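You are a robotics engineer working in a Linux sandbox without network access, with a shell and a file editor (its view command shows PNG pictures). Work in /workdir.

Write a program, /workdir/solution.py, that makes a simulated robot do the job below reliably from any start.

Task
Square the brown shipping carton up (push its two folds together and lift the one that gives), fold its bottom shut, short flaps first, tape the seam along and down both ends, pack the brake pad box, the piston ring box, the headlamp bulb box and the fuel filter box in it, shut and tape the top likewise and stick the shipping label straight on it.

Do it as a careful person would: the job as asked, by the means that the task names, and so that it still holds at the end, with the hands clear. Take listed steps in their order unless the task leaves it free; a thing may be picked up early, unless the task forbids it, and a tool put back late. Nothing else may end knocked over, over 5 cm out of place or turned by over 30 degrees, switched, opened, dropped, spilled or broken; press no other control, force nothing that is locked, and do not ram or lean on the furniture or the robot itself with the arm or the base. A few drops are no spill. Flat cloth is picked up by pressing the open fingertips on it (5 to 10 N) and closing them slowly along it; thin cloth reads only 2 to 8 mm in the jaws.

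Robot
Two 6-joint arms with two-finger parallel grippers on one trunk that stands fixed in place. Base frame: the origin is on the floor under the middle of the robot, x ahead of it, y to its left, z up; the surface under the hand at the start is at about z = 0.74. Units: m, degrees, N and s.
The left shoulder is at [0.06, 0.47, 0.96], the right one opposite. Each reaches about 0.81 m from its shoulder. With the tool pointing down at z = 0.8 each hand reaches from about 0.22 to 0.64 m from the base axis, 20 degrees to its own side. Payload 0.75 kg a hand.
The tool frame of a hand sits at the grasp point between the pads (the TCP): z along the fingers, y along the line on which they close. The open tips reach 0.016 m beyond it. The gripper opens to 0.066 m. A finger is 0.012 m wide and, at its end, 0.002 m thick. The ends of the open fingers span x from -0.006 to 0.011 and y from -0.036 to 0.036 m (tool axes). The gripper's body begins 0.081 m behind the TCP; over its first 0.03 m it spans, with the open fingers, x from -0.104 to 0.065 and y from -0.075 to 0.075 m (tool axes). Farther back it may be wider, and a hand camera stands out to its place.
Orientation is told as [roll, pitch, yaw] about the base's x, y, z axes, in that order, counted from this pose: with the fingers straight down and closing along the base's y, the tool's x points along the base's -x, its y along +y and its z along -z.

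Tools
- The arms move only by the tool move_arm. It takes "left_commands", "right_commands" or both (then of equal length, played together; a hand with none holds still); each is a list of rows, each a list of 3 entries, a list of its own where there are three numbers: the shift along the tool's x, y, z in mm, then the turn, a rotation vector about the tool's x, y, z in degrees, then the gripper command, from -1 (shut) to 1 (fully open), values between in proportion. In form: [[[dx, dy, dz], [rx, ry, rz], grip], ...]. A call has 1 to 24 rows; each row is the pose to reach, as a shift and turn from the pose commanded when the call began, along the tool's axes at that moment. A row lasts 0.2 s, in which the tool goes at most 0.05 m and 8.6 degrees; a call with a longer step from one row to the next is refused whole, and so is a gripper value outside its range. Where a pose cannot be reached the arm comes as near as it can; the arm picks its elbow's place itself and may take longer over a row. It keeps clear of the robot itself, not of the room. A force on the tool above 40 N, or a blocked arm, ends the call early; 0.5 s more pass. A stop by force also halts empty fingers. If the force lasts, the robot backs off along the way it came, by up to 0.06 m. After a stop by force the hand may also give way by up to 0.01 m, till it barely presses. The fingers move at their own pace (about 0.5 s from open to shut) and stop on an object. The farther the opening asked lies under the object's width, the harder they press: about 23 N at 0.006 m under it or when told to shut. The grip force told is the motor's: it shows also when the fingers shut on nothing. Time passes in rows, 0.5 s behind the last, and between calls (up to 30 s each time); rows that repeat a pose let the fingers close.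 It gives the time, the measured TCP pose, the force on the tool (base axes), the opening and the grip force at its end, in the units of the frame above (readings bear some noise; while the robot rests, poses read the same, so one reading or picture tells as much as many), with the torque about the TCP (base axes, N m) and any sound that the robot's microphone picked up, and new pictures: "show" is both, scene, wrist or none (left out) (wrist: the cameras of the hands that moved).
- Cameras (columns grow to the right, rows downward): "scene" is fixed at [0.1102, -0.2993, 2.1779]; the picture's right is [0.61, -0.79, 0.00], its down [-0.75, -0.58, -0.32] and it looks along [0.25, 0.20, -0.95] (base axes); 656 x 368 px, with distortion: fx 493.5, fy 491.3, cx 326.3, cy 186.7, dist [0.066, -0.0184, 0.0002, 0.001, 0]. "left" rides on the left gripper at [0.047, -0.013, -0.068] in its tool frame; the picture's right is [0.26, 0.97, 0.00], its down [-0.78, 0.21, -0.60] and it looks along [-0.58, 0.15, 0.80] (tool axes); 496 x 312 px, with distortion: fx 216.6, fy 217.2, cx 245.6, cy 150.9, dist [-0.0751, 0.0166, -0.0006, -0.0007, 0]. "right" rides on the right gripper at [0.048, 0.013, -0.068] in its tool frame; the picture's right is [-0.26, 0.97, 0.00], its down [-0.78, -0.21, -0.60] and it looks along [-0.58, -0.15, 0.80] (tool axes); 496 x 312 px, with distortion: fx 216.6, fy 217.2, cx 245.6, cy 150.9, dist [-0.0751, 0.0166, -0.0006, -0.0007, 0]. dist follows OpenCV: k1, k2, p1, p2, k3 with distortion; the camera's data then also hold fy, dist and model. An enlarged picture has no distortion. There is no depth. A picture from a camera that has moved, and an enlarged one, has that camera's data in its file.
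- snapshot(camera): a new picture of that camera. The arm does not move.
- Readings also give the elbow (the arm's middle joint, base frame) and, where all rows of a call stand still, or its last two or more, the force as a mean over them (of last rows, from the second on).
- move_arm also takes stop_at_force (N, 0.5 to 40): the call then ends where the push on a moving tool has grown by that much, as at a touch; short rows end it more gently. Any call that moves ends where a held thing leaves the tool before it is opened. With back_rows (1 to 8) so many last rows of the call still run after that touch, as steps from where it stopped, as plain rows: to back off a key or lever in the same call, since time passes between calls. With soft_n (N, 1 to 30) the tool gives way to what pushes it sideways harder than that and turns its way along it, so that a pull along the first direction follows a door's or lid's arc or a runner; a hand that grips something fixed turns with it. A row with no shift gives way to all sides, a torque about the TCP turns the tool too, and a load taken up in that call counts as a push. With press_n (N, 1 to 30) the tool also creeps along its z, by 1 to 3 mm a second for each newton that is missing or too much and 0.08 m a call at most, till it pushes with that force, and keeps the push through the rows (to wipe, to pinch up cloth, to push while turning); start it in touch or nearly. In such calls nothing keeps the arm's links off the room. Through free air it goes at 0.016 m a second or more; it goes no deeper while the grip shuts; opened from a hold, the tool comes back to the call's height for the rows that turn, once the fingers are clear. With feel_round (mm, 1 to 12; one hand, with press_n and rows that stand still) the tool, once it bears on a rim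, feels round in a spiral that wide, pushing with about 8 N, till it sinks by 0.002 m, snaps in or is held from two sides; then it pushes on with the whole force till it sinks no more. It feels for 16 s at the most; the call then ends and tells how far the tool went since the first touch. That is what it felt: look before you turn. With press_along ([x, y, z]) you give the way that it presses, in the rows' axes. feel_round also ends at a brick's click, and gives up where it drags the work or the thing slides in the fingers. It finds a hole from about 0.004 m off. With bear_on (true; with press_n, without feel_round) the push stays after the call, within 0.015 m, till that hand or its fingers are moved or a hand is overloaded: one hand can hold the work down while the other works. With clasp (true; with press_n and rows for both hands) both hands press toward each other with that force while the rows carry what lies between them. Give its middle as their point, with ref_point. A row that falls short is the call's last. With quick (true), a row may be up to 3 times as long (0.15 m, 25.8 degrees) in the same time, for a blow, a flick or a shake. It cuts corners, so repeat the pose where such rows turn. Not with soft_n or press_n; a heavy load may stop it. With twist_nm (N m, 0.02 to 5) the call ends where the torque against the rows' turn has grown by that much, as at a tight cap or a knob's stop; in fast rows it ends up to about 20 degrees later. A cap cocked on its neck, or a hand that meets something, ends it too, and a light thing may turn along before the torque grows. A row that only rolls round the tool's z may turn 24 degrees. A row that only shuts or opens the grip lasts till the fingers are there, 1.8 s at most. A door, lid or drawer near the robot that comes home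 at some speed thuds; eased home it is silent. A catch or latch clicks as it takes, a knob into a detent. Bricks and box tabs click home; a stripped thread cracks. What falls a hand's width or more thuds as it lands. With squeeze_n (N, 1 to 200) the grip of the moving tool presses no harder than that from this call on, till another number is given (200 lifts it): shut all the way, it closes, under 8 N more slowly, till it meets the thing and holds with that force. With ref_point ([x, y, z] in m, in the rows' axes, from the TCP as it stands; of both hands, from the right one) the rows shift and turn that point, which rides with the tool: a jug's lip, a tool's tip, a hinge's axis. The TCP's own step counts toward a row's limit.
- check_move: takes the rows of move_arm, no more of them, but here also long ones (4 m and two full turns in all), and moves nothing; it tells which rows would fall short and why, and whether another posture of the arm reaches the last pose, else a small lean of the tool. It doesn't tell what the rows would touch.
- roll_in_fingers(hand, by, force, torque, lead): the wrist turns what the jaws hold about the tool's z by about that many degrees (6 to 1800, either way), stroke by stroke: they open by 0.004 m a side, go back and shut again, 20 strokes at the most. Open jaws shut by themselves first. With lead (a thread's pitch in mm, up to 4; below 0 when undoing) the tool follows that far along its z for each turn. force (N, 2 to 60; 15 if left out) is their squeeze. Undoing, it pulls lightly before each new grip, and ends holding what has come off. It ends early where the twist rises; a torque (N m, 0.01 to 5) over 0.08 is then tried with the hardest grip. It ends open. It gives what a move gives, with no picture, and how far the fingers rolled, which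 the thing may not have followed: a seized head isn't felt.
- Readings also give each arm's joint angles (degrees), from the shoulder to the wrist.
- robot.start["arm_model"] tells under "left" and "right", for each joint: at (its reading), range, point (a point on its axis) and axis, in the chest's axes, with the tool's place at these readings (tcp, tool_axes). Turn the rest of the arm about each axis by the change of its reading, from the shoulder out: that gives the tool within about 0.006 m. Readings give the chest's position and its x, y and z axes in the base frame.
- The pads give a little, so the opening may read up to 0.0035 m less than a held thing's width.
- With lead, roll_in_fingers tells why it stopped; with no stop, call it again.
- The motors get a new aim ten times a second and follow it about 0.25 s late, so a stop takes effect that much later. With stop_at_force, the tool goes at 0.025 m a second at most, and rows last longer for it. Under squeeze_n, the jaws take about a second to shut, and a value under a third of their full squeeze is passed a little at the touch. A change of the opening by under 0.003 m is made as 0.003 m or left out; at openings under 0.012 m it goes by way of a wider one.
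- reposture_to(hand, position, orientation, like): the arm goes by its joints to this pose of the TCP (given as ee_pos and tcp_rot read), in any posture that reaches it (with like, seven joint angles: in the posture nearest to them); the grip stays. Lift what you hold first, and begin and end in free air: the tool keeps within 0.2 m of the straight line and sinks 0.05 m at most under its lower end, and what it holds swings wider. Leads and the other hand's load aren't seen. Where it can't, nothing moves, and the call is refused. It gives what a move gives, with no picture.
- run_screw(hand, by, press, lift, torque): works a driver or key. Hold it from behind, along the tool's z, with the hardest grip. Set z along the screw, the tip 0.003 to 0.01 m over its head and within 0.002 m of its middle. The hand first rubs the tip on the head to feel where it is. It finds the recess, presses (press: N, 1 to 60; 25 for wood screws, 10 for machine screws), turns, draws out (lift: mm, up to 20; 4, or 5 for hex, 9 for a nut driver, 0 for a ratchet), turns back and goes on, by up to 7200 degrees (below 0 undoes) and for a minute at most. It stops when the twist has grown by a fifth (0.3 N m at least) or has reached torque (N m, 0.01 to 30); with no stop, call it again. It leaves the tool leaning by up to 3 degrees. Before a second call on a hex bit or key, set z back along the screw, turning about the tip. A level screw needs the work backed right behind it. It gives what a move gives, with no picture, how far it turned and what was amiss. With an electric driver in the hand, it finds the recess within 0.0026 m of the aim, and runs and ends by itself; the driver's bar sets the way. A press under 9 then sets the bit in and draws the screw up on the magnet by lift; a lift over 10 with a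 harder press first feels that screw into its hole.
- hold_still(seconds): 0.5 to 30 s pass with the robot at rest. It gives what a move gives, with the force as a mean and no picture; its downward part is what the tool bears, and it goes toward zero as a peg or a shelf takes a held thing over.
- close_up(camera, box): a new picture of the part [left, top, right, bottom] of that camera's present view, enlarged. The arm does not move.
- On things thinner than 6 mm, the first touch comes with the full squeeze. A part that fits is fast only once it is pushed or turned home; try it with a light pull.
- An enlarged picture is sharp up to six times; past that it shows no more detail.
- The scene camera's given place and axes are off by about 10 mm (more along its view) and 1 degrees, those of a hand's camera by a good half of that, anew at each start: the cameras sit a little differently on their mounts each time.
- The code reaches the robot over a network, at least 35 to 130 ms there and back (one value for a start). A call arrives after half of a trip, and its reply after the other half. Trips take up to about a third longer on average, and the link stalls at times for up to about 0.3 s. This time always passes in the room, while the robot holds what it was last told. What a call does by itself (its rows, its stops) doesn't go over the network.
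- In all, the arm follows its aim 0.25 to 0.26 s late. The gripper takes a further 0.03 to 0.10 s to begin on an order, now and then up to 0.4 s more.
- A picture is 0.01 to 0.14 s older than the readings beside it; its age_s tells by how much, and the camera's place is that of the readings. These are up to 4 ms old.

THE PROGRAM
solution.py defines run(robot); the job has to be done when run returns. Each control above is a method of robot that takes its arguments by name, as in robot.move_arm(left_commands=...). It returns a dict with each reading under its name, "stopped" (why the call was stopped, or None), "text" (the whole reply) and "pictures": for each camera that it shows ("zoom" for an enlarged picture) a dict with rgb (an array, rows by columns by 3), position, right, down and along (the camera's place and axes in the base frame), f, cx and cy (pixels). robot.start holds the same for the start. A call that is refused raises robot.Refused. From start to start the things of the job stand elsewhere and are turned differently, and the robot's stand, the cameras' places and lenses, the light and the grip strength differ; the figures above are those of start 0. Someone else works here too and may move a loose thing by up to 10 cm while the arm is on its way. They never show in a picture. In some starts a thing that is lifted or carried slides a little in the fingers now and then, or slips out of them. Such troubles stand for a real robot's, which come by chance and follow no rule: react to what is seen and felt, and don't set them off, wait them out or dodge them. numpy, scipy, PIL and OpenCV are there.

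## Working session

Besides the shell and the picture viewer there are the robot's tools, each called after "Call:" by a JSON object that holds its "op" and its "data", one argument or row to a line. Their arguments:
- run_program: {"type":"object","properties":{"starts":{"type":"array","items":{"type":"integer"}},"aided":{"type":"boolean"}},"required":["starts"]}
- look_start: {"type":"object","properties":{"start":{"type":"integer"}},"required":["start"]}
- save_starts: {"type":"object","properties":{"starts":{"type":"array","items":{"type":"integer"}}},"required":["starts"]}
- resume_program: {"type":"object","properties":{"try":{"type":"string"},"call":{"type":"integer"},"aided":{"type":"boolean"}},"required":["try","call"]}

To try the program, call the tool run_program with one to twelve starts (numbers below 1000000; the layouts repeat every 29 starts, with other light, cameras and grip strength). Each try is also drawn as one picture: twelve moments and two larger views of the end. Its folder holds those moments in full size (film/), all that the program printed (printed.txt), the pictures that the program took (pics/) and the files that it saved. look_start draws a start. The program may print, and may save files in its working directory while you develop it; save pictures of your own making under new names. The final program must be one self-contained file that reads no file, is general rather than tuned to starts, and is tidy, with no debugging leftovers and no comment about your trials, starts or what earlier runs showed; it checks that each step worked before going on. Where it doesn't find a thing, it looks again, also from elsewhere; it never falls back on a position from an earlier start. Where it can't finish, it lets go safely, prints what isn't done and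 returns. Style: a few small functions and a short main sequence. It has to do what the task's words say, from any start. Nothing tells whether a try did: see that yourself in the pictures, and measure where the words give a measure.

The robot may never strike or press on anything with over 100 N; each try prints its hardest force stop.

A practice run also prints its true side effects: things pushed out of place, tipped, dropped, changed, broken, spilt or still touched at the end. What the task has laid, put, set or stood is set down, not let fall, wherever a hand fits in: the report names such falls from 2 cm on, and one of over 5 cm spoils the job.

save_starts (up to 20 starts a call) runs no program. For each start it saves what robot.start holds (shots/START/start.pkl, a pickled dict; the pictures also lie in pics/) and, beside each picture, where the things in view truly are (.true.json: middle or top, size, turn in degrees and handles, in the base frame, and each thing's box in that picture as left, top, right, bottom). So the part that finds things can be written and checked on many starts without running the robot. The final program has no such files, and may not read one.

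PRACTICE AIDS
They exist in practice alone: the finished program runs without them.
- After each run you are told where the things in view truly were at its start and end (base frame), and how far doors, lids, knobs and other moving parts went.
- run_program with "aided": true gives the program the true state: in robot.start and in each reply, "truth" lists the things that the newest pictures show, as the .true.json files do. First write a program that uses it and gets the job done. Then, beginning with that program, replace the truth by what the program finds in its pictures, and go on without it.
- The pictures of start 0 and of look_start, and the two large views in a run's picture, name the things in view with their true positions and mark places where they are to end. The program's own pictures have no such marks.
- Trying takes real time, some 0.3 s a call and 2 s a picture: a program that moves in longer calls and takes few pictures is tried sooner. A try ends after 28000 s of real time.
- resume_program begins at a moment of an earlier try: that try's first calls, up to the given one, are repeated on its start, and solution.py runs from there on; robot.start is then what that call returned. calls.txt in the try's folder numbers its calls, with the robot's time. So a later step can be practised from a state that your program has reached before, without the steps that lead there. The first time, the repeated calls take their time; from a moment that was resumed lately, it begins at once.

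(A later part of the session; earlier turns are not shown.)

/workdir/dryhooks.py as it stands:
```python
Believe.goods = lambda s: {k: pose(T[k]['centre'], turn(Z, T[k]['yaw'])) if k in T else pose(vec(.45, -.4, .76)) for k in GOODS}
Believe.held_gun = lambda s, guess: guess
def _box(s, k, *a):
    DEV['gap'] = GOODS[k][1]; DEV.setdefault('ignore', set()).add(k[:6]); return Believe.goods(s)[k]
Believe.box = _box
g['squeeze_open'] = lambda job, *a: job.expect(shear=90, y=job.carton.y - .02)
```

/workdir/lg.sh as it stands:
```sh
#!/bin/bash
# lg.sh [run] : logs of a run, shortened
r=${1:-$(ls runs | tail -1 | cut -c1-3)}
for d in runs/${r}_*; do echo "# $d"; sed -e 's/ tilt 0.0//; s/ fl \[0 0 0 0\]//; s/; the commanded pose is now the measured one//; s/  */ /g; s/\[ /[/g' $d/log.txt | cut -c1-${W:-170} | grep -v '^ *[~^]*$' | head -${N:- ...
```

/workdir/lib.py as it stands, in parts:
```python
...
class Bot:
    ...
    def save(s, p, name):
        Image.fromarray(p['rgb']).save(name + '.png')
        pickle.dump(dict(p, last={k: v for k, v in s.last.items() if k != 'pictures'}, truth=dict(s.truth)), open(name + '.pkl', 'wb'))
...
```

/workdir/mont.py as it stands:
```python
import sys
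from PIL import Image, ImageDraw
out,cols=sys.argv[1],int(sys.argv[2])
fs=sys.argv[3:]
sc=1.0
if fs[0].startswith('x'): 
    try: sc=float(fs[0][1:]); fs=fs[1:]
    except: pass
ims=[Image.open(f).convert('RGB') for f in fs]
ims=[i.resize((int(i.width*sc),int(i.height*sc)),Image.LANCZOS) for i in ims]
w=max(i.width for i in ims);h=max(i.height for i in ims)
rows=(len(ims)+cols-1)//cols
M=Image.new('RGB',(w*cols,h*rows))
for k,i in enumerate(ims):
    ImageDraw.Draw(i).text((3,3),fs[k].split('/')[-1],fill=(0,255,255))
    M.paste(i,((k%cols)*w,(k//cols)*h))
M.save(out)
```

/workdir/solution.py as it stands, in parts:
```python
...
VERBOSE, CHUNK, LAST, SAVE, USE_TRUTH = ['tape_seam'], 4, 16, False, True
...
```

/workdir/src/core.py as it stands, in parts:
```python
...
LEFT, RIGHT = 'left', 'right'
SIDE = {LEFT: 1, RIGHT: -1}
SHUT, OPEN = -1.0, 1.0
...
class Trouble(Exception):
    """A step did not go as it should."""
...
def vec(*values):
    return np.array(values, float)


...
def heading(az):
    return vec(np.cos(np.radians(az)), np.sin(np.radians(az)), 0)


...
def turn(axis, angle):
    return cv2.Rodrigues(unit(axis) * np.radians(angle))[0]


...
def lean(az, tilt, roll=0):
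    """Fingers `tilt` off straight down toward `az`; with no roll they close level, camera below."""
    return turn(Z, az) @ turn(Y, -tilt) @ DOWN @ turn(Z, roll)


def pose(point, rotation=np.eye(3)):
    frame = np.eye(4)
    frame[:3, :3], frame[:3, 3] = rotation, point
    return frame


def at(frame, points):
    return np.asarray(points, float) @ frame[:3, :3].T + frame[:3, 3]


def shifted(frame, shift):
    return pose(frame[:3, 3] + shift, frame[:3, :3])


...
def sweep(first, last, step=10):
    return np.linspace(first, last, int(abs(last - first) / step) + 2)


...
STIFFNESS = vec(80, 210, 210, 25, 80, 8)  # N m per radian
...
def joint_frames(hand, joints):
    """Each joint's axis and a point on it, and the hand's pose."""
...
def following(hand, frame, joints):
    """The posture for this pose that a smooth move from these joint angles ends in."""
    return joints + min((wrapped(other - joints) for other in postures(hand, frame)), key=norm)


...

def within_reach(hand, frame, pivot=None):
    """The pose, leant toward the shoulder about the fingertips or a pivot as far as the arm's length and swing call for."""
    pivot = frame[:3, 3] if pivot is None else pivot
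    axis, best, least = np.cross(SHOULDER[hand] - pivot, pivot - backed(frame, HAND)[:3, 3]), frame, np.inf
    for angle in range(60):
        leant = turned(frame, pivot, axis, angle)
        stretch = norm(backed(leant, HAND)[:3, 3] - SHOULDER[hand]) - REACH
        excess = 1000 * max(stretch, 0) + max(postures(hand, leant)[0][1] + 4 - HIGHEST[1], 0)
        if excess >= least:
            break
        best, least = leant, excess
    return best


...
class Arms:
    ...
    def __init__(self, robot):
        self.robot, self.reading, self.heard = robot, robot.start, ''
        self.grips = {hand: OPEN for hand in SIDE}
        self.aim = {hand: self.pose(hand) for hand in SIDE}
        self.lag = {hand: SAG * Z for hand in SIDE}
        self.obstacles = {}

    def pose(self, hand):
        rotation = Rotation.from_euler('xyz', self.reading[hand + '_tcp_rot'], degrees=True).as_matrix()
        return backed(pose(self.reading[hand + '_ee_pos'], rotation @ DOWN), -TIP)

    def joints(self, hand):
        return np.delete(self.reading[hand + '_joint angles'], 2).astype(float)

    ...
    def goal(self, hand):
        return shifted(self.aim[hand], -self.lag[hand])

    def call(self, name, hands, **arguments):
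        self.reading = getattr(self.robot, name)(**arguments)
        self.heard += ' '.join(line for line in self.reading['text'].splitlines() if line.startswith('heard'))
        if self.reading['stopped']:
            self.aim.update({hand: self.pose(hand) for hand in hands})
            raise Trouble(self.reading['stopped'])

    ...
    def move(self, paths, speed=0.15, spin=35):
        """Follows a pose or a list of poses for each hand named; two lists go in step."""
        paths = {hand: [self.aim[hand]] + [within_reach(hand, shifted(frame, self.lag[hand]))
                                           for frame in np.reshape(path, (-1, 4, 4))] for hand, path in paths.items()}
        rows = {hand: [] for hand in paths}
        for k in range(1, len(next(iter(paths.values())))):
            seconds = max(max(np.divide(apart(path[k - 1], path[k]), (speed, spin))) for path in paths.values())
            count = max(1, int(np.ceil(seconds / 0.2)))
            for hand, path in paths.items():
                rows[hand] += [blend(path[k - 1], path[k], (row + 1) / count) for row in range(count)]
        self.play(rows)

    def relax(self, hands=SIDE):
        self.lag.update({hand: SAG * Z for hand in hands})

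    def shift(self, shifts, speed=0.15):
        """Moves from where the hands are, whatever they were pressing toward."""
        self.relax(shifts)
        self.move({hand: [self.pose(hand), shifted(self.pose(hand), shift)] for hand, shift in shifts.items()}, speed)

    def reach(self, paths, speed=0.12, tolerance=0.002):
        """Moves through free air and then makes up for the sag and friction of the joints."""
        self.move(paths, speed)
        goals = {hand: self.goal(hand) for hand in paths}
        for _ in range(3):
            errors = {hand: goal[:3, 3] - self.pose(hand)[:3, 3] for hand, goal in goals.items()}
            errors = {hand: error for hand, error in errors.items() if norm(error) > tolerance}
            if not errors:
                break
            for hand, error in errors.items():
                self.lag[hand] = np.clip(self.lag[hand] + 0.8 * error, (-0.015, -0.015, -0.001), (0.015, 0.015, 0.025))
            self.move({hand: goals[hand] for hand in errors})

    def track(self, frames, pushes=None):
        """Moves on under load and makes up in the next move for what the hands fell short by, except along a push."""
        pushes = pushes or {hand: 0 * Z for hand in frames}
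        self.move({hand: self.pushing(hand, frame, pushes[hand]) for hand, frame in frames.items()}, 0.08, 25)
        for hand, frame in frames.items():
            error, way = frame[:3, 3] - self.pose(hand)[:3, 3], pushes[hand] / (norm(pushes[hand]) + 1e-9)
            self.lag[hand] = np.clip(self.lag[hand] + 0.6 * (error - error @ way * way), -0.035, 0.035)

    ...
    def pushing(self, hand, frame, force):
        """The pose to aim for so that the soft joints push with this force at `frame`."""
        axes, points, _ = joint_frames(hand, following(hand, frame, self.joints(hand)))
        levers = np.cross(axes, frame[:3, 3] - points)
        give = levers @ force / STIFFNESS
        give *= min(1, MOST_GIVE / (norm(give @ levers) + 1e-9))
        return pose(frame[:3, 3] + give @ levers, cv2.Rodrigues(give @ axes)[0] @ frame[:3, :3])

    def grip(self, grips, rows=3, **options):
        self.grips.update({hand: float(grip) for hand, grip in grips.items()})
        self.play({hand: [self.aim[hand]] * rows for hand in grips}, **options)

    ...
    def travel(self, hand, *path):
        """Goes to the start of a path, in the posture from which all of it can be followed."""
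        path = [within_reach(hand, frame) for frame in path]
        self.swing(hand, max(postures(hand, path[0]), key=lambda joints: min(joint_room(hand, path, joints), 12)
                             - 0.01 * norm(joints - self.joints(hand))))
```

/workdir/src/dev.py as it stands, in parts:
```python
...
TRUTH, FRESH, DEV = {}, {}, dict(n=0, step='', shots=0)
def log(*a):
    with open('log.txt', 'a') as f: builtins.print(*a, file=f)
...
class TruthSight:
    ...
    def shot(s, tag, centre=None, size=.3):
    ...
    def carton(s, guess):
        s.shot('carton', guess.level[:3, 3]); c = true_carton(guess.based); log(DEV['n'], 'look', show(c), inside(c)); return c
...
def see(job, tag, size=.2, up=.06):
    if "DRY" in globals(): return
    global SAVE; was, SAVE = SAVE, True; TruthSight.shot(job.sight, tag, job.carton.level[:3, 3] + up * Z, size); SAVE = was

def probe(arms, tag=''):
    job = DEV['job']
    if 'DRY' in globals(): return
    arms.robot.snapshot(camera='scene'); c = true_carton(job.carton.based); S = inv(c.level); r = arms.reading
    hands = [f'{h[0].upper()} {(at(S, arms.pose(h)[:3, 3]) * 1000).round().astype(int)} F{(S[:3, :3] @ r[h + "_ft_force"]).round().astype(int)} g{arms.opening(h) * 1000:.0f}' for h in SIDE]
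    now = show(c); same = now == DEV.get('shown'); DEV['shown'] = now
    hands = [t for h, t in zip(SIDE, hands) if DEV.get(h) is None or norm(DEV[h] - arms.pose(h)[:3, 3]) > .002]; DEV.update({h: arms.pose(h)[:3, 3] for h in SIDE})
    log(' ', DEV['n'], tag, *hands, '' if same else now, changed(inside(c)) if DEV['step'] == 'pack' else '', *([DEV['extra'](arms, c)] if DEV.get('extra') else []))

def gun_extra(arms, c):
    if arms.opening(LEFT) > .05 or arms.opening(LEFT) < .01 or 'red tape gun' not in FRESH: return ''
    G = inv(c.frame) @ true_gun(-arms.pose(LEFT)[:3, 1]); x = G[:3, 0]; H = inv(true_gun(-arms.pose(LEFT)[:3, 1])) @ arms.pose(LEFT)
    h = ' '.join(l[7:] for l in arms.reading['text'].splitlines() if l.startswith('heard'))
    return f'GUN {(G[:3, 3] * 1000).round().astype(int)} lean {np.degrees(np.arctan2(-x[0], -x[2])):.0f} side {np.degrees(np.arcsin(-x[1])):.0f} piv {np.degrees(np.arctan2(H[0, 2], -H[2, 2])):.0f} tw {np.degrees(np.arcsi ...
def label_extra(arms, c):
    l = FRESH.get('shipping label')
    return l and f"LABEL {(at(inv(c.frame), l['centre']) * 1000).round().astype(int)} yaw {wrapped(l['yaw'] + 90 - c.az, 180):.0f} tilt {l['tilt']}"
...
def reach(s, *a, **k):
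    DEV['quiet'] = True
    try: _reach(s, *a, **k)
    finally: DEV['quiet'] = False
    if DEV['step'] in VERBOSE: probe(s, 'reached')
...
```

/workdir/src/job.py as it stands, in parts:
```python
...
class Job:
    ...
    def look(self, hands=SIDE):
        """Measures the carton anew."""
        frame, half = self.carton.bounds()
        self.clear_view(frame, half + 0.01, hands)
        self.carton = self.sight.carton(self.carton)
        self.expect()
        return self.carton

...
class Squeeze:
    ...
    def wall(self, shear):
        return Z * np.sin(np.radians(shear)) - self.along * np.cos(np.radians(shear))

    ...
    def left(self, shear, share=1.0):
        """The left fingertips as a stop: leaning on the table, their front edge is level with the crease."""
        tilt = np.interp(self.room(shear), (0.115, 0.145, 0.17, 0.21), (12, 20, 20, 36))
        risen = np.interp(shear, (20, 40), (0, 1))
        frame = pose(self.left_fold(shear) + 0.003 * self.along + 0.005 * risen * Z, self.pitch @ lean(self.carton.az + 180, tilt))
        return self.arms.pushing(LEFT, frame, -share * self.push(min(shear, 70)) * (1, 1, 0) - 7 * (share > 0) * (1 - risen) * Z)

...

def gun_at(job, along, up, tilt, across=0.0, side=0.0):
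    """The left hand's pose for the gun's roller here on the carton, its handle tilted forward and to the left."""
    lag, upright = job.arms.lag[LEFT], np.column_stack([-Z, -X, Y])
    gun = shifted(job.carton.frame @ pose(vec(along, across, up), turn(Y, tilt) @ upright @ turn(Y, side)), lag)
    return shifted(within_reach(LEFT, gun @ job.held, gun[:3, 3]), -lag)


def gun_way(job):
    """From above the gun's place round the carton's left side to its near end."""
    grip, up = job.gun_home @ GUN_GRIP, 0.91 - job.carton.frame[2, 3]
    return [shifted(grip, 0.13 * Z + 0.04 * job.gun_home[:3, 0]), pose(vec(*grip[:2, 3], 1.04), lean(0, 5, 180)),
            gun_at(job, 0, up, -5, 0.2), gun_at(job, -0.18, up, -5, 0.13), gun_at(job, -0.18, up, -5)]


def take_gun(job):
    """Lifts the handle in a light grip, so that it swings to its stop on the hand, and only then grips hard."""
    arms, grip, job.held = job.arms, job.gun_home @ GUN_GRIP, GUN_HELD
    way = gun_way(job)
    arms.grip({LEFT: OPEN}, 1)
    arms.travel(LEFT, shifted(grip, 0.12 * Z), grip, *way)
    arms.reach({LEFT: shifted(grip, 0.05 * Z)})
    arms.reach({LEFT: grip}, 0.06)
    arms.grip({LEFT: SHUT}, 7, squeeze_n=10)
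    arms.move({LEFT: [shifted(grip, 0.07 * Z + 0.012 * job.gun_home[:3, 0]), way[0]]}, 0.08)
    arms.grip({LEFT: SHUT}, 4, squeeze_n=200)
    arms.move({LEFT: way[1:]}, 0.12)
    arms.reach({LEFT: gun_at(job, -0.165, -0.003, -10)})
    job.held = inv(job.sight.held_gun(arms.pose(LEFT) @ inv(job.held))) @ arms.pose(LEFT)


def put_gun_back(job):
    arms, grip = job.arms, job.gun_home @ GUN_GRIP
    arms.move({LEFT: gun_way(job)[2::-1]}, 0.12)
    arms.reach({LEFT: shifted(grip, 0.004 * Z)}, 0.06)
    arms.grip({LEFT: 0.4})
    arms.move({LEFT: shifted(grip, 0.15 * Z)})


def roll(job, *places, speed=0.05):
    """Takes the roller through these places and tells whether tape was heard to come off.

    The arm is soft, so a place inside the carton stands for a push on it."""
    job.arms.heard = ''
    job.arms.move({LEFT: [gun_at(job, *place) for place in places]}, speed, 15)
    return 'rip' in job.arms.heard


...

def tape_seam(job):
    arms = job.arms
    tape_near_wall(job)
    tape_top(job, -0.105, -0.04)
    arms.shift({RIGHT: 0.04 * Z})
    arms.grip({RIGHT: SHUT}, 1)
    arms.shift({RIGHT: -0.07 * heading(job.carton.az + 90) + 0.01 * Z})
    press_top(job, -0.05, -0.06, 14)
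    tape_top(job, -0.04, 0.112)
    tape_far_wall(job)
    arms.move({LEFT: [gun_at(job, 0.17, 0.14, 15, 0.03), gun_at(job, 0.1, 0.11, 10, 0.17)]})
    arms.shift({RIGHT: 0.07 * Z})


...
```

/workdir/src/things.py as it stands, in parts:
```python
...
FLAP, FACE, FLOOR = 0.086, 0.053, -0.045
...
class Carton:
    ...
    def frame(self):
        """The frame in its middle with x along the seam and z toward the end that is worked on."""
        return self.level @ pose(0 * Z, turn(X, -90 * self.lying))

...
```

```bash
cd /workdir; N=200 W=220 ./lg.sh 100 | sed -e 's/ based//' | cut -c1-170; python3 mont.py v/a.png 4 x0.7 runs/100*/0*_w.png
```

```text
# runs/100_start17
== 15 take_gun call 576 t=679.3
== 16 tape_seam call 595 t=717.0
 600 reached L [-243 -17 186] F[7 9 -6] g22 R [71 1 56] F[-9 -3 27] g65 (0.387,0.024) az 40 sh 92 GUN [-157 3 7] lean -13 side -0 piv 48 tw 1 
 602 L [-239 -19 178] F[-4 -1 1] g22 GUN [-135 3 6] lean -18 side -0 piv 47 tw 1 
 604 L [-237 -18 178] F[5 8 -5] g22 GUN [-137 4 4] lean -18 side -0 piv 47 tw 0 rip
ROLL [[-0.109, 0.012, -20.4, -0.004], [-0.109, -0.006, -20.4, -0.004], [-0.109, 0.012, -20.4, -0.004]] True
 608 L [-238 -20 176] F[2 5 -1] g22 GUN [-137 6 4] lean -18 side -2 piv 45 tw -1 
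 610 L [-239 -18 199] F[4 8 -6] g22 GUN [-138 8 27] lean -18 side -2 piv 46 tw -2 
 612 L [-224 -24 238] F[8 11 -7] g22 GUN [-111 0 73] lean -22 side -1 piv 47 tw -1 
ROLL [[-0.097, -0.004, -24.0, -0.004], [-0.097, 0.078, -24.0, -0.004]] False
 616 L [-204 -25 246] F[-9 -14 0] g22 GUN [-111 5 70] lean -16 side -3 piv 47 tw 0 
 618 L [-181 -24 250] F[-6 -13 -1] g22 GUN [-116 5 64] lean -7 side -2 piv 47 tw -0 
 620 L [-172 -23 253] F[-6 -9 3] g22 GUN [-114 1 64] lean -4 side -1 piv 47 tw 1 rip
ROLL [[-0.105, 0.09, -10.0], [-0.105, 0.062, -3.0]] True
 624 L [-161 -8 256] F[-5 -4 12] g22 GUN [-111 1 64] lean -2 side 3 piv 45 tw 1 
 626 L [-135 -9 256] F[-4 -5 14] g22 GUN [-85 0 64] lean -2 side 3 piv 45 tw 2 rip
 628 L [-110 -9 256] F[-4 -5 13] g22 (0.387,0.025) az 40 sh 92 GUN [-60 0 64] lean -2 side 3 piv 45 tw 2 rip
 630 L [-104 -9 256] F[-4 -5 14] g22 GUN [-54 0 64] lean -2 side 3 piv 45 tw 2 rip
ROLL [[-0.105, 0.035, 0.0, 0.004, 3.0], [-0.092, 0.034, 0.0, 0.004, 3.0], [-0.079, 0.033, 0.0, 0.004, 3.0], [-0.066, 0.032, 0.0, 0.004, 3.0], [-0.053, 0.031, 0.0, 0.004, 
 634 R [65 0 69] F[0 1 -4] g66 GUN [-54 0 64] lean -2 side 3 piv 45 tw 2 
 636 R [66 0 72] F[8 1 -4] g0 GUN [-54 0 64] lean -2 side 3 piv 45 tw 2 
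 638 R [63 -72 66] F[10 0 -2] g0 GUN [-52 2 65] lean -2 side 3 piv 44 tw 2 
 644 reached R [-53 -61 71] F[0 0 -4] g0 GUN [-53 1 64] lean -2 side 3 piv 45 tw 1 
 646 R [-54 -62 60] F[2 0 2] g0 GUN [-53 1 64] lean -2 side 3 piv 45 tw 1 
 648 R [-55 -63 55] F[-13 -4 29] g0 (0.388,0.025) az 40 sh 92 GUN [-53 0 64] lean -2 side 3 piv 45 tw 1 
 650 L [-75 -9 258] F[-3 -5 14] g22 GUN [-41 2 65] lean 3 side 3 piv 44 tw 1 
 652 L [-38 -12 258] F[-1 -4 12] g22 GUN [-31 5 64] lean 10 side 1 piv 43 tw 1 rip
 654 L [-4 -11 256] F[-1 -3 11] g22 GUN [-12 9 64] lean 15 side 0 piv 42 tw -0 rip
 656 L [22 -10 254] F[-3 1 10] g22 GUN [11 12 63] lean 16 side -0 piv 41 tw 0 rip
 658 L [53 -9 253] F[-4 4 10] g22 GUN [36 15 64] lean 17 side -1 piv 41 tw -0 rip
 660 L [83 -10 250] F[-3 4 11] g22 GUN [54 16 63] lean 20 side -1 piv 40 tw -2 
 662 L [91 -10 249] F[-3 4 11] g22 GUN [61 17 64] lean 21 side -2 piv 40 tw -2 
ROLL [[-0.04, 0.031, 0.0, 0.004, 3.0], [-0.01, 0.028, 9.12, 0.004, 3.0], [0.021, 0.026, 12.0, 0.004, 3.0], [0.051, 0.024, 12.0, 0.004, 3.0], [0.082, 0.021, 12.0, 0.004, 3
 666 L [101 -12 256] F[-3 9 -6] g22 GUN [98 26 69] lean 13 side -5 piv 41 tw 0 
 668 L [113 -20 280] F[-3 9 -7] g22 GUN [105 21 95] lean 15 side -6 piv 42 tw -0 
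 670 L [151 -20 275] F[-4 10 -9] g22 GUN [124 20 92] lean 20 side -6 piv 42 tw -0 
 672 L [189 -19 271] F[-5 9 -8] g22 GUN [146 22 94] lean 26 side -6 piv 42 tw 0 snap
 674 L [215 -17 249] F[0 -1 -3] g22 GUN [144 16 81] lean 34 side -4 piv 42 tw -0 
 676 L [240 -11 217] F[-2 1 -2] g22 GUN [146 16 62] lean 42 side -2 piv 43 tw 0 
 678 L [262 -4 183] F[-8 8 -4] g22 GUN [144 19 47] lean 52 side -1 piv 43 tw 0 
 680 L [285 -1 154] F[-8 7 -3] g22 GUN [146 19 39] lean 61 side 0 piv 42 tw 0 
 682 L [298 2 139] F[-7 6 -3] g22 GUN [151 18 34] lean 64 side 2 piv 43 tw 0 
 return _wrapit(obj, method, *args, **kwds)
 conv = _array_converter(obj)
ValueError: setting an array element with a sequence. The requested array has an inhomogeneous shape after 1 dimensions. The detected shape was (3,) + inhomogeneous part.
== end call 682 t 776.7
```

View /workdir/v/a.png

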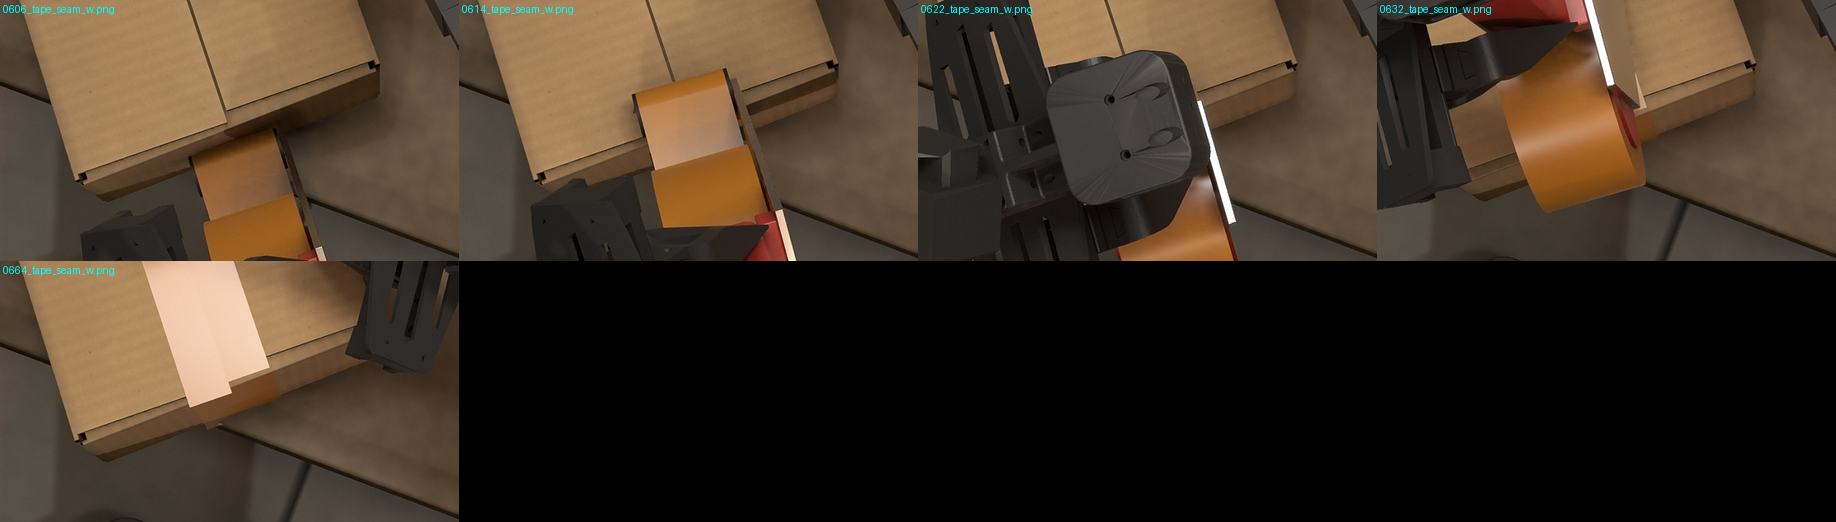

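```bash
cd /workdir; cp -r src src_c8; python3 - <<'E'
s=open('/workdir/src/core.py').read()
s=s.replace("""        self.obstacles = {}
""","""        self.tool = {hand: 0 * Z for hand in SIDE}  # the point of each hand that is steered and that pushes
        self.obstacles = {}
""")
s=s.replace("""    def call(self, name, hands""","""    def error(self, hand, goal):
        return at(goal, self.tool[hand]) - at(self.pose(hand), self.tool[hand])

    def call(self, name, hands""")
s=s.replace("""[within_reach(hand, shifted(frame, self.lag[hand]))
""","""[within_reach(hand, shifted(frame, self.lag[hand]), self.tool[hand])
""")
s=s.replace('''def within_reach(hand, frame, pivot=None):
    """The pose, leant toward the shoulder about the fingertips or a pivot as far as the arm's length and swing call for."""
    pivot = frame[:3, 3] if pivot is None else pivot
''','''def within_reach(hand, frame, tool=(0, 0, 0)):
    """The pose, leant toward the shoulder about the fingertips or a tool as far as the arm's length and swing call for."""
    pivot = at(frame, tool)
''')
s=s.replace("errors = {hand: goal[:3, 3] - self.pose(hand)[:3, 3] for hand, goal in goals.items()}","errors = {hand: self.error(hand, goal) for hand, goal in goals.items()}")
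s=s.replace("        self.move(paths, speed)\n        goals = {hand: self.goal(hand) for hand in paths}\n","        self.move(paths, speed)\n        goals = {hand: self.goal(hand) for hand in paths}\n")
s=s.replace("error, way = frame[:3, 3] - self.pose(hand)[:3, 3], pushes[hand]","error, way = self.error(hand, frame), pushes[hand]")
s=s.replace("""        axes, points, _ = joint_frames(hand, following(hand, frame, self.joints(hand)))
        levers = np.cross(axes, frame[:3, 3] - points)
        give = levers @ force / STIFFNESS
""","""        frame = within_reach(hand, frame, self.tool[hand])
        axes, points, _ = joint_frames(hand, following(hand, frame, self.joints(hand)))
        levers = np.cross(axes, frame[:3, 3] - points)
        give = np.cross(axes, at(frame, self.tool[hand]) - points) @ force / STIFFNESS
""")
open('/workdir/src/core.py','w').write(s)

s=open('/workdir/src/job.py').read()
a=s.index('def gun_at('); b=s.index('def gun_way')
s=s[:a]+'''def gun_at(job, along, up, tilt, across=0.0, side=0.0):
    """The left hand's pose for the gun's roller here on the carton, its handle tilted forward and to the left."""
    upright = np.column_stack([-Z, -X, Y])
    return job.carton.frame @ pose(vec(along, across, up), turn(Y, tilt) @ upright @ turn(Y, side)) @ job.held


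'''+s[b:]
s=s.replace("""    arms.move({LEFT: way[1:]}, 0.12)
""","""    arms.tool[LEFT] = inv(job.held)[:3, 3]
    arms.move({LEFT: way[1:]}, 0.12)
""")
s=s.replace("""@ arms.pose(LEFT)


def put_gun_back""","""@ arms.pose(LEFT)
    arms.tool[LEFT] = inv(job.held)[:3, 3]


def put_gun_back""")
s=s.replace("""    arms.reach({LEFT: shifted(grip, 0.004 * Z)}, 0.06)
""","""    arms.tool[LEFT] = 0 * Z
    arms.reach({LEFT: shifted(grip, 0.004 * Z)}, 0.06)
""")
a=s.index('def roll('); b=s.index('def tape_seam')
s=s[:a]+'''def roll(job, places, push):
    """Takes the roller through these places, pushing so in the carton's axes, and tells whether tape was heard."""
    job.arms.heard = ''
    for place in places:
        job.arms.track({LEFT: gun_at(job, *place)}, {LEFT: job.carton.frame[:3, :3] @ push})
    return 'rip' in job.arms.heard


def tape_wall(job, end, tilt, side, force):
    """Presses the roller on an end wall and runs it down, and up again to the edge."""
    def on_wall(*heights, off=0.0):
        return [(end * (0.136 + off), up, tilt, 0, side) for up in heights]

    job.arms.reach({LEFT: gun_at(job, *on_wall(0.015, off=0.02)[0])}, tolerance=0.004)
    roll(job, on_wall(0.015), -end * force / 2 * X)
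    roll(job, on_wall(0.015, 0, -0.015, 0.005, 0.02, 0.035), -end * force * X)
    roll(job, on_wall(0.05), -end * force / 2 * X)
    roll(job, on_wall(0.05, 0.08), 0 * X)


def tape_near_wall(job):
    tape_wall(job, -1, NL, 0, NF)
    job.arms.move({LEFT: gun_at(job, -0.11, 0.075, -5)}, 0.06)


def tape_top(job, first, last):
    places = [(along, FACE + 0.012, np.interp(along, (-0.04, 0.04), (-3, 8)), 0, 1) for along in sweep(first, last, 0.025)]
    if not roll(job, places, -10 * Z):
        raise Trouble('the tape did not take on the seam')


def tape_far_wall(job):
    """The gun swings over in the air and is drawn back against the wall."""
    job.arms.relax([LEFT])
    job.arms.move({LEFT: [gun_at(job, *place) for place in ((0.15, 0.08, 12), (0.16, 0.07, 35), (0.16, 0.03, 65))]}, 0.06, 20)
    tape_wall(job, 1, 65, 6, FF)
    job.arms.move({LEFT: gun_at(job, 0.2, 0.15, 30)}, 0.1)


'''+s[b:]
s=s.replace("tape_top(job, -0.105, -0.04)","tape_top(job, -0.11, -0.04)").replace("tape_top(job, -0.04, 0.112)","tape_top(job, -0.04, 0.135)")
open('/workdir/src/job.py','w').write(s)

s=open('/workdir/src/dev.py').read()
s=s.replace("return f'GUN {(G[:3, 3] * 1000).round().astype(int)} lean","E = at(inv(c.frame) @ arms.pose(LEFT), arms.tool[LEFT])\n    return f'GUN {(G[:3, 3] * 1000).round().astype(int)} est {(E * 1000).round().astype(int)} lean")
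s=s.replace("    log(' ', DEV['n'], tag, *hands,","    if DEV['step'] == 'tape_seam': hands = []\n    log(' ', DEV['n'], tag, *hands,")
open('/workdir/src/dev.py','w').write(s)
E
cat > x9.py <<'E'
NL, NF, FF = -22, 6, 7
def wall_views(job):
    arms, c = job.arms, job.carton
    arms.shift({RIGHT: -0.1 * heading(c.az + 90)})
    c = job.look(); see(job, 'top', .2); arms.grip({LEFT: OPEN, RIGHT: OPEN}, 1)
    for hand, end, az in ((LEFT, 1, -150), (RIGHT, -1, 30)):
        f = pose(at(c.frame, (end * .19, .04 * end, .075)), lean(c.az + az, 70)); f = pose(at(c.frame, (end * .18, .06 * end, .07)), lean(c.az + az, 15, 180)); arms.travel(hand, f)
        Image.fromarray(arms.robot.snapshot(camera=hand)['pictures'][hand]['rgb']).save(f'wall{end}.png')
STEPS = STEPS[:18] + (wall_views,)
E
./b.py -x x9.py;  python3 dry2.py 17 3 0 5 | grep -E "gun|tape|wall|ERR|end"; ./b.py -r 97 15 -v tape_seam -x x9.py
```

```text
== end call 364 t 603
take_gun: l hits handle x4: 3@17 3@5 3@3 3@0
tape_seam: l leans x4: 7@17 7@5 7@3 7@0
put_gun_back: l hits handle x4: 2@17 2@5 2@3 2@0
tip_over: l hits gun x2: 19@3 18@5
resume 097_start17 call 575
```

Call:
{"op": "resume_program", "data": {
  "try": "097_start17",
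  "call": 575,
  "aided": true
}}

```text
start 17: the program ran to its end; ended at 735 s after 47 calls; force stops 1, the hardest at 40 N; side effects: spares carton back top is still touched; spares carton front top is still touched; tape gun is still touched; picture: runs/101_start17/film.png
truly, at the start (base frame, m): brake pad box middle [0.406, -0.43, 0.764], turned 56.0 degrees; brown shipping carton inside top [0.426, 0.155, 0.828], turned -94.0 degrees; piston ring box middle [0.492, -0.48, 0.76], turned 63.0 degrees; headlamp bulb box middle [0.481, -0.3, 0.769], turned 61.0 degrees; fuel filter box middle [0.568, -0.35, 0.768], turned 58.0 degrees; shipping label middle [0.539, 0.524, 0.824], turned -90.0 degrees; brown shipping carton back bottom flap middle [0.364, -0.011, 0.752], turned to 0.0 degrees (shut 90.0, open 0.0); brown shipping carton front bottom flap middle [0.377, 0.159, 0.742], turned to 0.0 degrees (shut 90.0, open 0.0); brown shipping carton left bottom flap middle [0.383, 0.193, 0.749], turned to 0.0 degrees (shut 90.0, open 0.0); brown shipping carton back wall middle [0.458, -0.018, 0.752], turned to 178.0 degrees (shut 90.0, open 0.0); brown shipping carton left wall middle [0.473, 0.187, 0.749], turned to 2.0 degrees (shut 90.0, open 0.0); brown shipping carton back top flap middle [0.551, -0.024, 0.752], turned to 0.0 degrees (shut 90.0, open 0.0); spares board middle [0.492, -0.381, 0.75], turned -30.0 degrees; brown shipping carton left top flap middle [0.562, 0.18, 0.749], turned to 0.0 degrees (shut 90.0, open 0.0); brown shipping carton front top flap middle [0.564, 0.145, 0.742], turned to 0.0 degrees (shut 90.0, open 0.0)
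truly, at the end (base frame, m): shipping label middle [0.539, 0.524, 0.824], turned -90.0 degrees; brown shipping carton left top flap middle [0.45, 0.075, 0.839], turned to 90.0 degrees (shut 90.0, open 0.0); brown shipping carton front top flap middle [0.418, -0.005, 0.843], turned to 90.0 degrees (shut 90.0, open 0.0); red tape gun middle [0.208, -0.124, 0.922], turned 51.0 degrees; brown shipping carton back top flap middle [0.358, 0.058, 0.843], turned to 89.7 degrees (shut 90.0, open 0.0); brown shipping carton back wall middle [0.331, 0.092, 0.792], turned to 92.2 degrees (shut 90.0, open 0.0); brown shipping carton right top flap middle [0.326, -0.022, 0.839], turned to 89.7 degrees (shut 90.0, open 0.0); brown shipping carton right wall middle [0.294, -0.051, 0.792], turned to 87.8 degrees (shut 90.0, open 0.0); carton leaflet middle [0.814, 0.058, 0.873], turned -87.0 degrees; tape board middle [0.479, 0.442, 0.75], turned -90.0 degrees; spares board middle [0.492, -0.381, 0.75], turned -30.0 degrees
truly, parts that move: brown shipping carton back bottom flap turns from 90 (shut) to 0 (open) degrees: 0 at the start, 0 to 0 on the way, 0 at the end; brown shipping carton front bottom flap turns from 90 (shut) to 0 (open) degrees: 0 at the start, 0 to 0 on the way, 0 at the end; brown shipping carton left bottom flap turns from 90 (shut) to 0 (open) degrees: 0 at the start, 0 to 0 on the way, 0 at the end; brown shipping carton back wall turns from 90 (shut) to 0 (open) degrees: 178 at the start, 91.9 to 178 on the way, 92.2 at the end; brown shipping carton left wall turns from 90 (shut) to 0 (open) degrees: 2 at the start, 2 to 2 on the way, 2 at the end; brown shipping carton back top flap turns from 90 (shut) to 0 (open) degrees: 0 at the start, 0 to 90.3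 on the way, 89.7 at the end; brown shipping carton left top flap turns from 90 (shut) to 0 (open) degrees: 0 at the start, 0 to 90.5 on the way, 90 at the end; brown shipping carton front top flap turns from 90 (shut) to 0 (open) degrees: 0 at the start, 0 to 90.3 on the way, 90 at the end
```

```bash
cd /workdir; N=200 W=220 ./lg.sh 101 | sed -e 's/ based//' | cut -c1-140; python3 mont.py v/a.png 3 runs/101*/0*top.png runs/101*/wall*.png
```

```text
# runs/101_start17
== 15 take_gun call 576 t=679.3
== 16 tape_seam call 595 t=717.0
 600 reached (0.387,0.024) az 40 sh 92 GUN [-145 0 19] est [-145 -11 20] lean -25 side -4 piv 42 tw 2 
 602 GUN [-144 0 15] est [-141 -11 18] lean -23 side -3 piv 42 tw 1 
 604 GUN [-135 1 10] est [-121 -9 20] lean -22 side -3 piv 42 tw -2 rip
 606 GUN [-136 3 0] est [-114 -10 14] lean -20 side -3 piv 41 tw -3 snap, rip
 608 GUN [-134 -1 -8] est [-115 -13 5] lean -19 side -1 piv 41 tw -3 
 610 (0.388,0.025) az 40 sh 92 GUN [-134 2 -12] est [-111 -7 2] lean -17 side -1 piv 41 tw -4 rip
 612 (0.388,0.026) az 39 sh 92 GUN [-137 8 -15] est [-107 2 1] lean -15 side -2 piv 42 tw -5 
 614 GUN [-136 -8 2] est [-108 11 19] lean -19 side 4 piv 50 tw -5 rip
 616 GUN [-137 4 32] est [-132 14 39] lean -25 side 1 piv 48 tw 0 snap, rip
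 618 GUN [-160 4 32] est [-155 11 37] lean -22 side 0 piv 47 tw 1 
 620 GUN [-154 -5 66] est [-148 3 71] lean -21 side 1 piv 47 tw 0 
 NOTE 621 stopped in row 4 (left hand): the force on the tool passed its limit at 40 N (the readings are from after the stop)
 622 (0.388,0.027) az 39 sh 92 GUN [-139 7 13] est [-133 14 18] lean -19 side -4 piv 48 tw 0 
ion.py", line 240, in play
 self.call('move_arm', rows, **commands, **options)
 File "solution.py", line 228, in call
 raise Trouble(self.reading['stopped'])
<run_path>.Trouble: stopped in row 4 (left hand): the force on the tool passed its limit at 40 N (the readings are from after the stop)
== end call 622 t 734.3Traceback (most recent call last):
  File "/workdir/mont.py", line 9, in <module>
    ims=[Image.open(f).convert('RGB') for f in fs]
         ~~~~~~~~~~^^^
    fp = builtins.open(filename, "rb")
FileNotFoundError: [Errno 2] No such file or directory: 'runs/101*/0*top.png'
```

View /workdir/v/a.png

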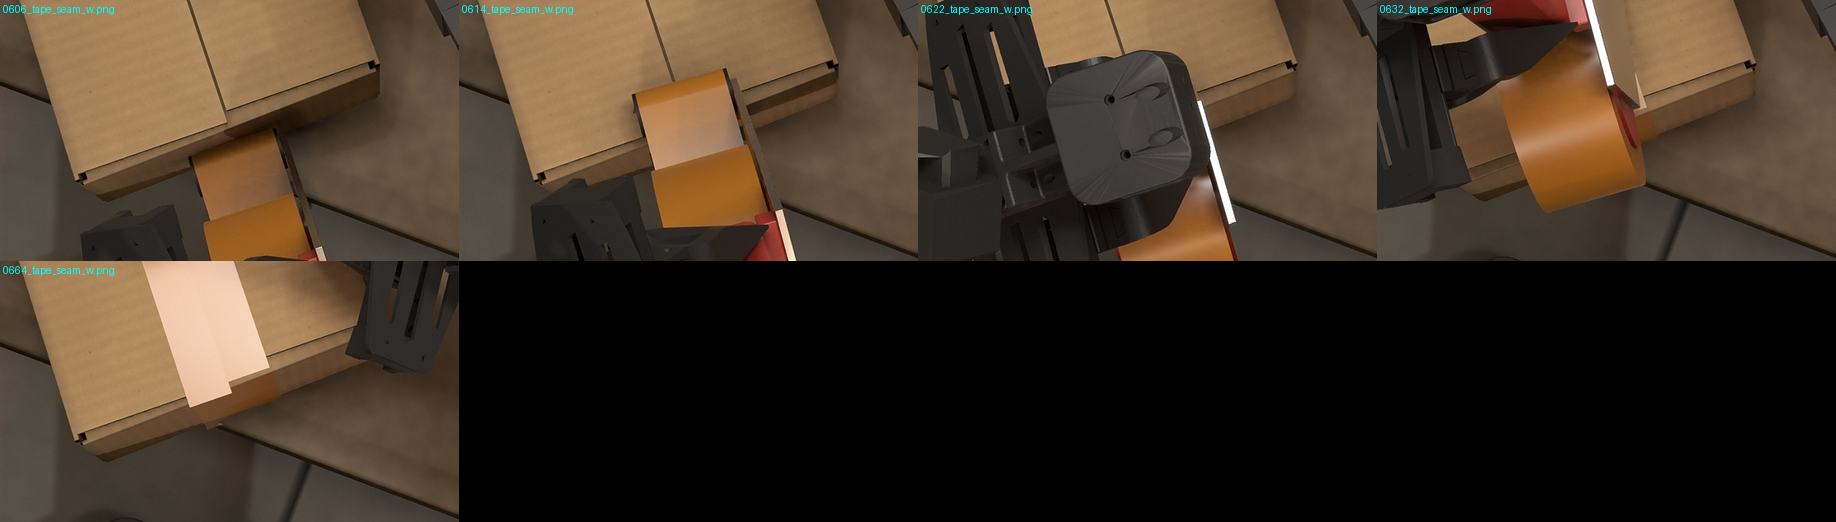

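```bash
cd /workdir; ls runs/101*/film runs/101*/pics; python3 mont.py v/a.png 2 $(ls runs/101*/film/*.png | tail -4); tail -8 runs/101*/calls.txt
```

```text
runs/101_start17/film:
00_679s.png
01_680s.png
02_715s.png
03_721s.png
04_722s.png
05_724s.png
06_725s.png
07_728s.png
08_729s.png
09_731s.png
10_733s.png
11_735s.png

runs/101_start17/pics:
639_scene.json
639_scene.png
640_scene.json
640_scene.png
660_scene.json
660_scene.png
665_scene.json
665_scene.png
667_scene.json
667_scene.png
669_scene.json
669_scene.png
671_scene.json
671_scene.png
673_scene.json
673_scene.png
675_scene.json
675_scene.png
677_scene.json
677_scene.png
679_scene.json
679_scene.png
681_scene.json
681_scene.png
683_scene.json
683_scene.png
685_scene.json
685_scene.png
687_scene.json
687_scene.png
615 730.1 s move_arm
616 730.3 s snapshot
617 731.3 s move_arm
618 731.4 s snapshot
619 732.8 s move_arm
620 732.9 s snapshot
621 734.3 s move_arm
622 734.5 s snapshot
```

View /workdir/v/a.png

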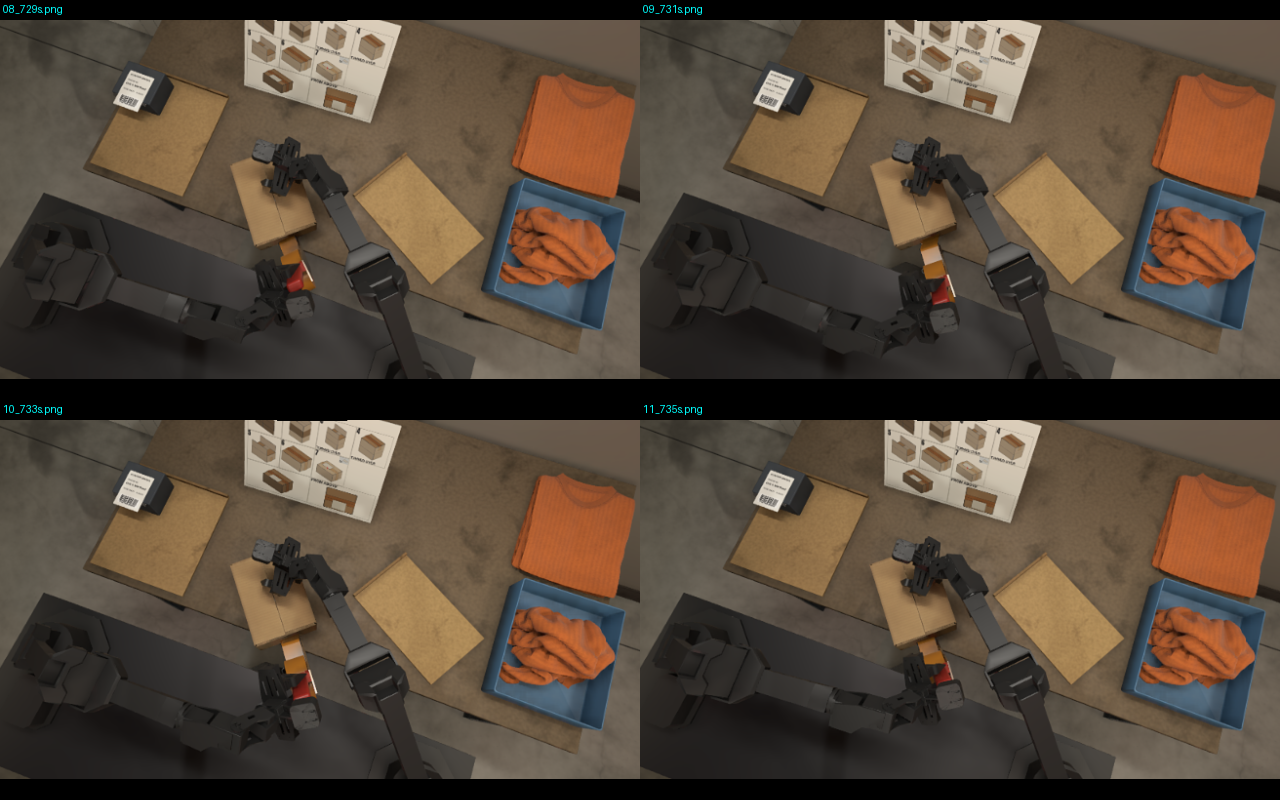

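```bash
cd /workdir; ls runs/07[15]*/ | head -40; ls runs/07[15]*/*gun*.png runs/0[0-2]*/*gun*.png 2>/dev/null | head; ls v | head -50
```

```text
runs/071_start21/:
0004_survey_flat.pkl
0004_survey_flat.png
0005_survey_gun.pkl
0005_survey_gun.png
0007_square_up_carton.pkl
0007_square_up_carton.png
0024_square_up_carton.pkl
0024_square_up_carton.png
0041_square_up_carton.pkl
0041_square_up_carton.png
0058_square_up_carton.pkl
0058_square_up_carton.png
0075_square_up_carton.pkl
0075_square_up_carton.png
calls.txt
film
film.png
log.txt
pics
printed.txt
solution.py
state.pkl

runs/071_start25/:
0003_survey_flat.pkl
0003_survey_flat.png
0004_survey_gun.pkl
0004_survey_gun.png
0007_square_up_carton.pkl
0007_square_up_carton.png
0024_square_up_carton.pkl
0024_square_up_carton.png
0041_square_up_carton.pkl
0041_square_up_carton.png
0058_square_up_carton.pkl
0058_square_up_carton.png
0073_square_up_carton.pkl
0073_square_up_carton.png
calls.txt
runs/071_start21/0005_survey_gun.png
runs/071_start25/0004_survey_gun.png
runs/071_start7/0005_survey_gun.png
runs/075_start10/0005_survey_gun.png
runs/075_start17/0005_survey_gun.png
runs/075_start23/0005_survey_gun.png
runs/075_start25/0003_survey_gun.png
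a.png
layouts.txt
m.png
m0.png
m1.png
m2.png
s0.png
s1.png
s2.png
s3.png
w0.png
w1.png
w2.png
w3.png
```

```bash
cd /workdir; python3 - <<'E'
s=open('/workdir/src/dev.py').read()
s=s.replace("tw {np.degrees(np.arcsin(H[1, 2])):.0f} {h}'","tw {np.degrees(np.arcsin(H[1, 2])):.0f} F{(c.frame[:3, :3].T @ arms.reading[\"left_ft_force\"]).round().astype(int)} q{arms.joints(LEFT).round().astype(int)} d{(following(LEFT, arms.aim[LEFT], arms.joints(LEFT)) - arms.joints(LEFT)).round(1)} {h}'")
open('/workdir/src/dev.py','w').write(s)
E
cat >> x9.py <<'E'
_tg = take_gun
def take_gun(job):
    global SAVE; SAVE = True; TruthSight.shot(job.sight, 'gun', at(job.gun_home, (-.1, .03, 0)), .16); SAVE = False
    _tg(job)
    Image.fromarray(job.arms.robot.snapshot(camera='left')['pictures']['left']['rgb']).save('held.png')
STEPS = STEPS[:15] + (take_gun,) + STEPS[16:]
E
./b.py -r 97 15 -v tape_seam -x x9.py
```

```text
resume 097_start17 call 575
```

Call:
{"op": "resume_program", "data": {
  "try": "097_start17",
  "call": 575,
  "aided": true
}}

```text
start 17: the program ran to its end; ended at 735 s after 50 calls; force stops 1, the hardest at 40 N; side effects: spares carton back top is still touched; spares carton front top is still touched; tape gun is still touched; picture: runs/102_start17/film.png
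truly, at the start (base frame, m): brake pad box middle [0.406, -0.43, 0.764], turned 56.0 degrees; brown shipping carton inside top [0.426, 0.155, 0.828], turned -94.0 degrees; piston ring box middle [0.492, -0.48, 0.76], turned 63.0 degrees; headlamp bulb box middle [0.481, -0.3, 0.769], turned 61.0 degrees; fuel filter box middle [0.568, -0.35, 0.768], turned 58.0 degrees; shipping label middle [0.539, 0.524, 0.824], turned -90.0 degrees; brown shipping carton back bottom flap middle [0.364, -0.011, 0.752], turned to 0.0 degrees (shut 90.0, open 0.0); brown shipping carton front bottom flap middle [0.377, 0.159, 0.742], turned to 0.0 degrees (shut 90.0, open 0.0); brown shipping carton left bottom flap middle [0.383, 0.193, 0.749], turned to 0.0 degrees (shut 90.0, open 0.0); brown shipping carton back wall middle [0.458, -0.018, 0.752], turned to 178.0 degrees (shut 90.0, open 0.0); brown shipping carton left wall middle [0.473, 0.187, 0.749], turned to 2.0 degrees (shut 90.0, open 0.0); brown shipping carton back top flap middle [0.551, -0.024, 0.752], turned to 0.0 degrees (shut 90.0, open 0.0); spares board middle [0.492, -0.381, 0.75], turned -30.0 degrees; brown shipping carton left top flap middle [0.562, 0.18, 0.749], turned to 0.0 degrees (shut 90.0, open 0.0); brown shipping carton front top flap middle [0.564, 0.145, 0.742], turned to 0.0 degrees (shut 90.0, open 0.0)
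truly, at the end (base frame, m): brown shipping carton middle [0.446, -0.039, 0.792], turned -141.0 degrees; shipping label middle [0.539, 0.524, 0.824], turned -90.0 degrees; brown shipping carton left top flap middle [0.45, 0.075, 0.839], turned to 90.0 degrees (shut 90.0, open 0.0); brown shipping carton front top flap middle [0.418, -0.005, 0.843], turned to 90.0 degrees (shut 90.0, open 0.0); red tape gun middle [0.212, -0.127, 0.915], turned 48.0 degrees; brown shipping carton back top flap middle [0.358, 0.058, 0.843], turned to 89.8 degrees (shut 90.0, open 0.0); brown shipping carton left wall middle [0.482, 0.104, 0.792], turned to 87.8 degrees (shut 90.0, open 0.0); brown shipping carton back wall middle [0.331, 0.092, 0.792], turned to 92.2 degrees (shut 90.0, open 0.0); brown shipping carton right top flap middle [0.326, -0.022, 0.839], turned to 89.7 degrees (shut 90.0, open 0.0); brown shipping carton right wall middle [0.294, -0.051, 0.792], turned to 87.8 degrees (shut 90.0, open 0.0); carton leaflet middle [0.814, 0.058, 0.873], turned -87.0 degrees; tape board middle [0.479, 0.442, 0.75], turned -90.0 degrees; spares board middle [0.492, -0.381, 0.75], turned -30.0 degrees
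truly, parts that move: brown shipping carton back bottom flap turns from 90 (shut) to 0 (open) degrees: 0 at the start, 0 to 0 on the way, 0 at the end; brown shipping carton front bottom flap turns from 90 (shut) to 0 (open) degrees: 0 at the start, 0 to 0 on the way, 0 at the end; brown shipping carton left bottom flap turns from 90 (shut) to 0 (open) degrees: 0 at the start, 0 to 0 on the way, 0 at the end; brown shipping carton back wall turns from 90 (shut) to 0 (open) degrees: 178 at the start, 91.9 to 178 on the way, 92.2 at the end; brown shipping carton left wall turns from 90 (shut) to 0 (open) degrees: 2 at the start, 2 to 88.1 on the way, 87.8 at the end; brown shipping carton back top flap turns from 90 (shut) to 0 (open) degrees: 0 at the start, 0 to 90.3 on the way, 89.8 at the end; brown shipping carton left top flap turns from 90 (shut) to 0 (open) degrees: 0 at the start, 0 to 90.5 on the way, 90 at the end; brown shipping carton front top flap turns from 90 (shut) to 0 (open) degrees: 0 at the start, 0 to 90.3 on the way, 90 at the end
```

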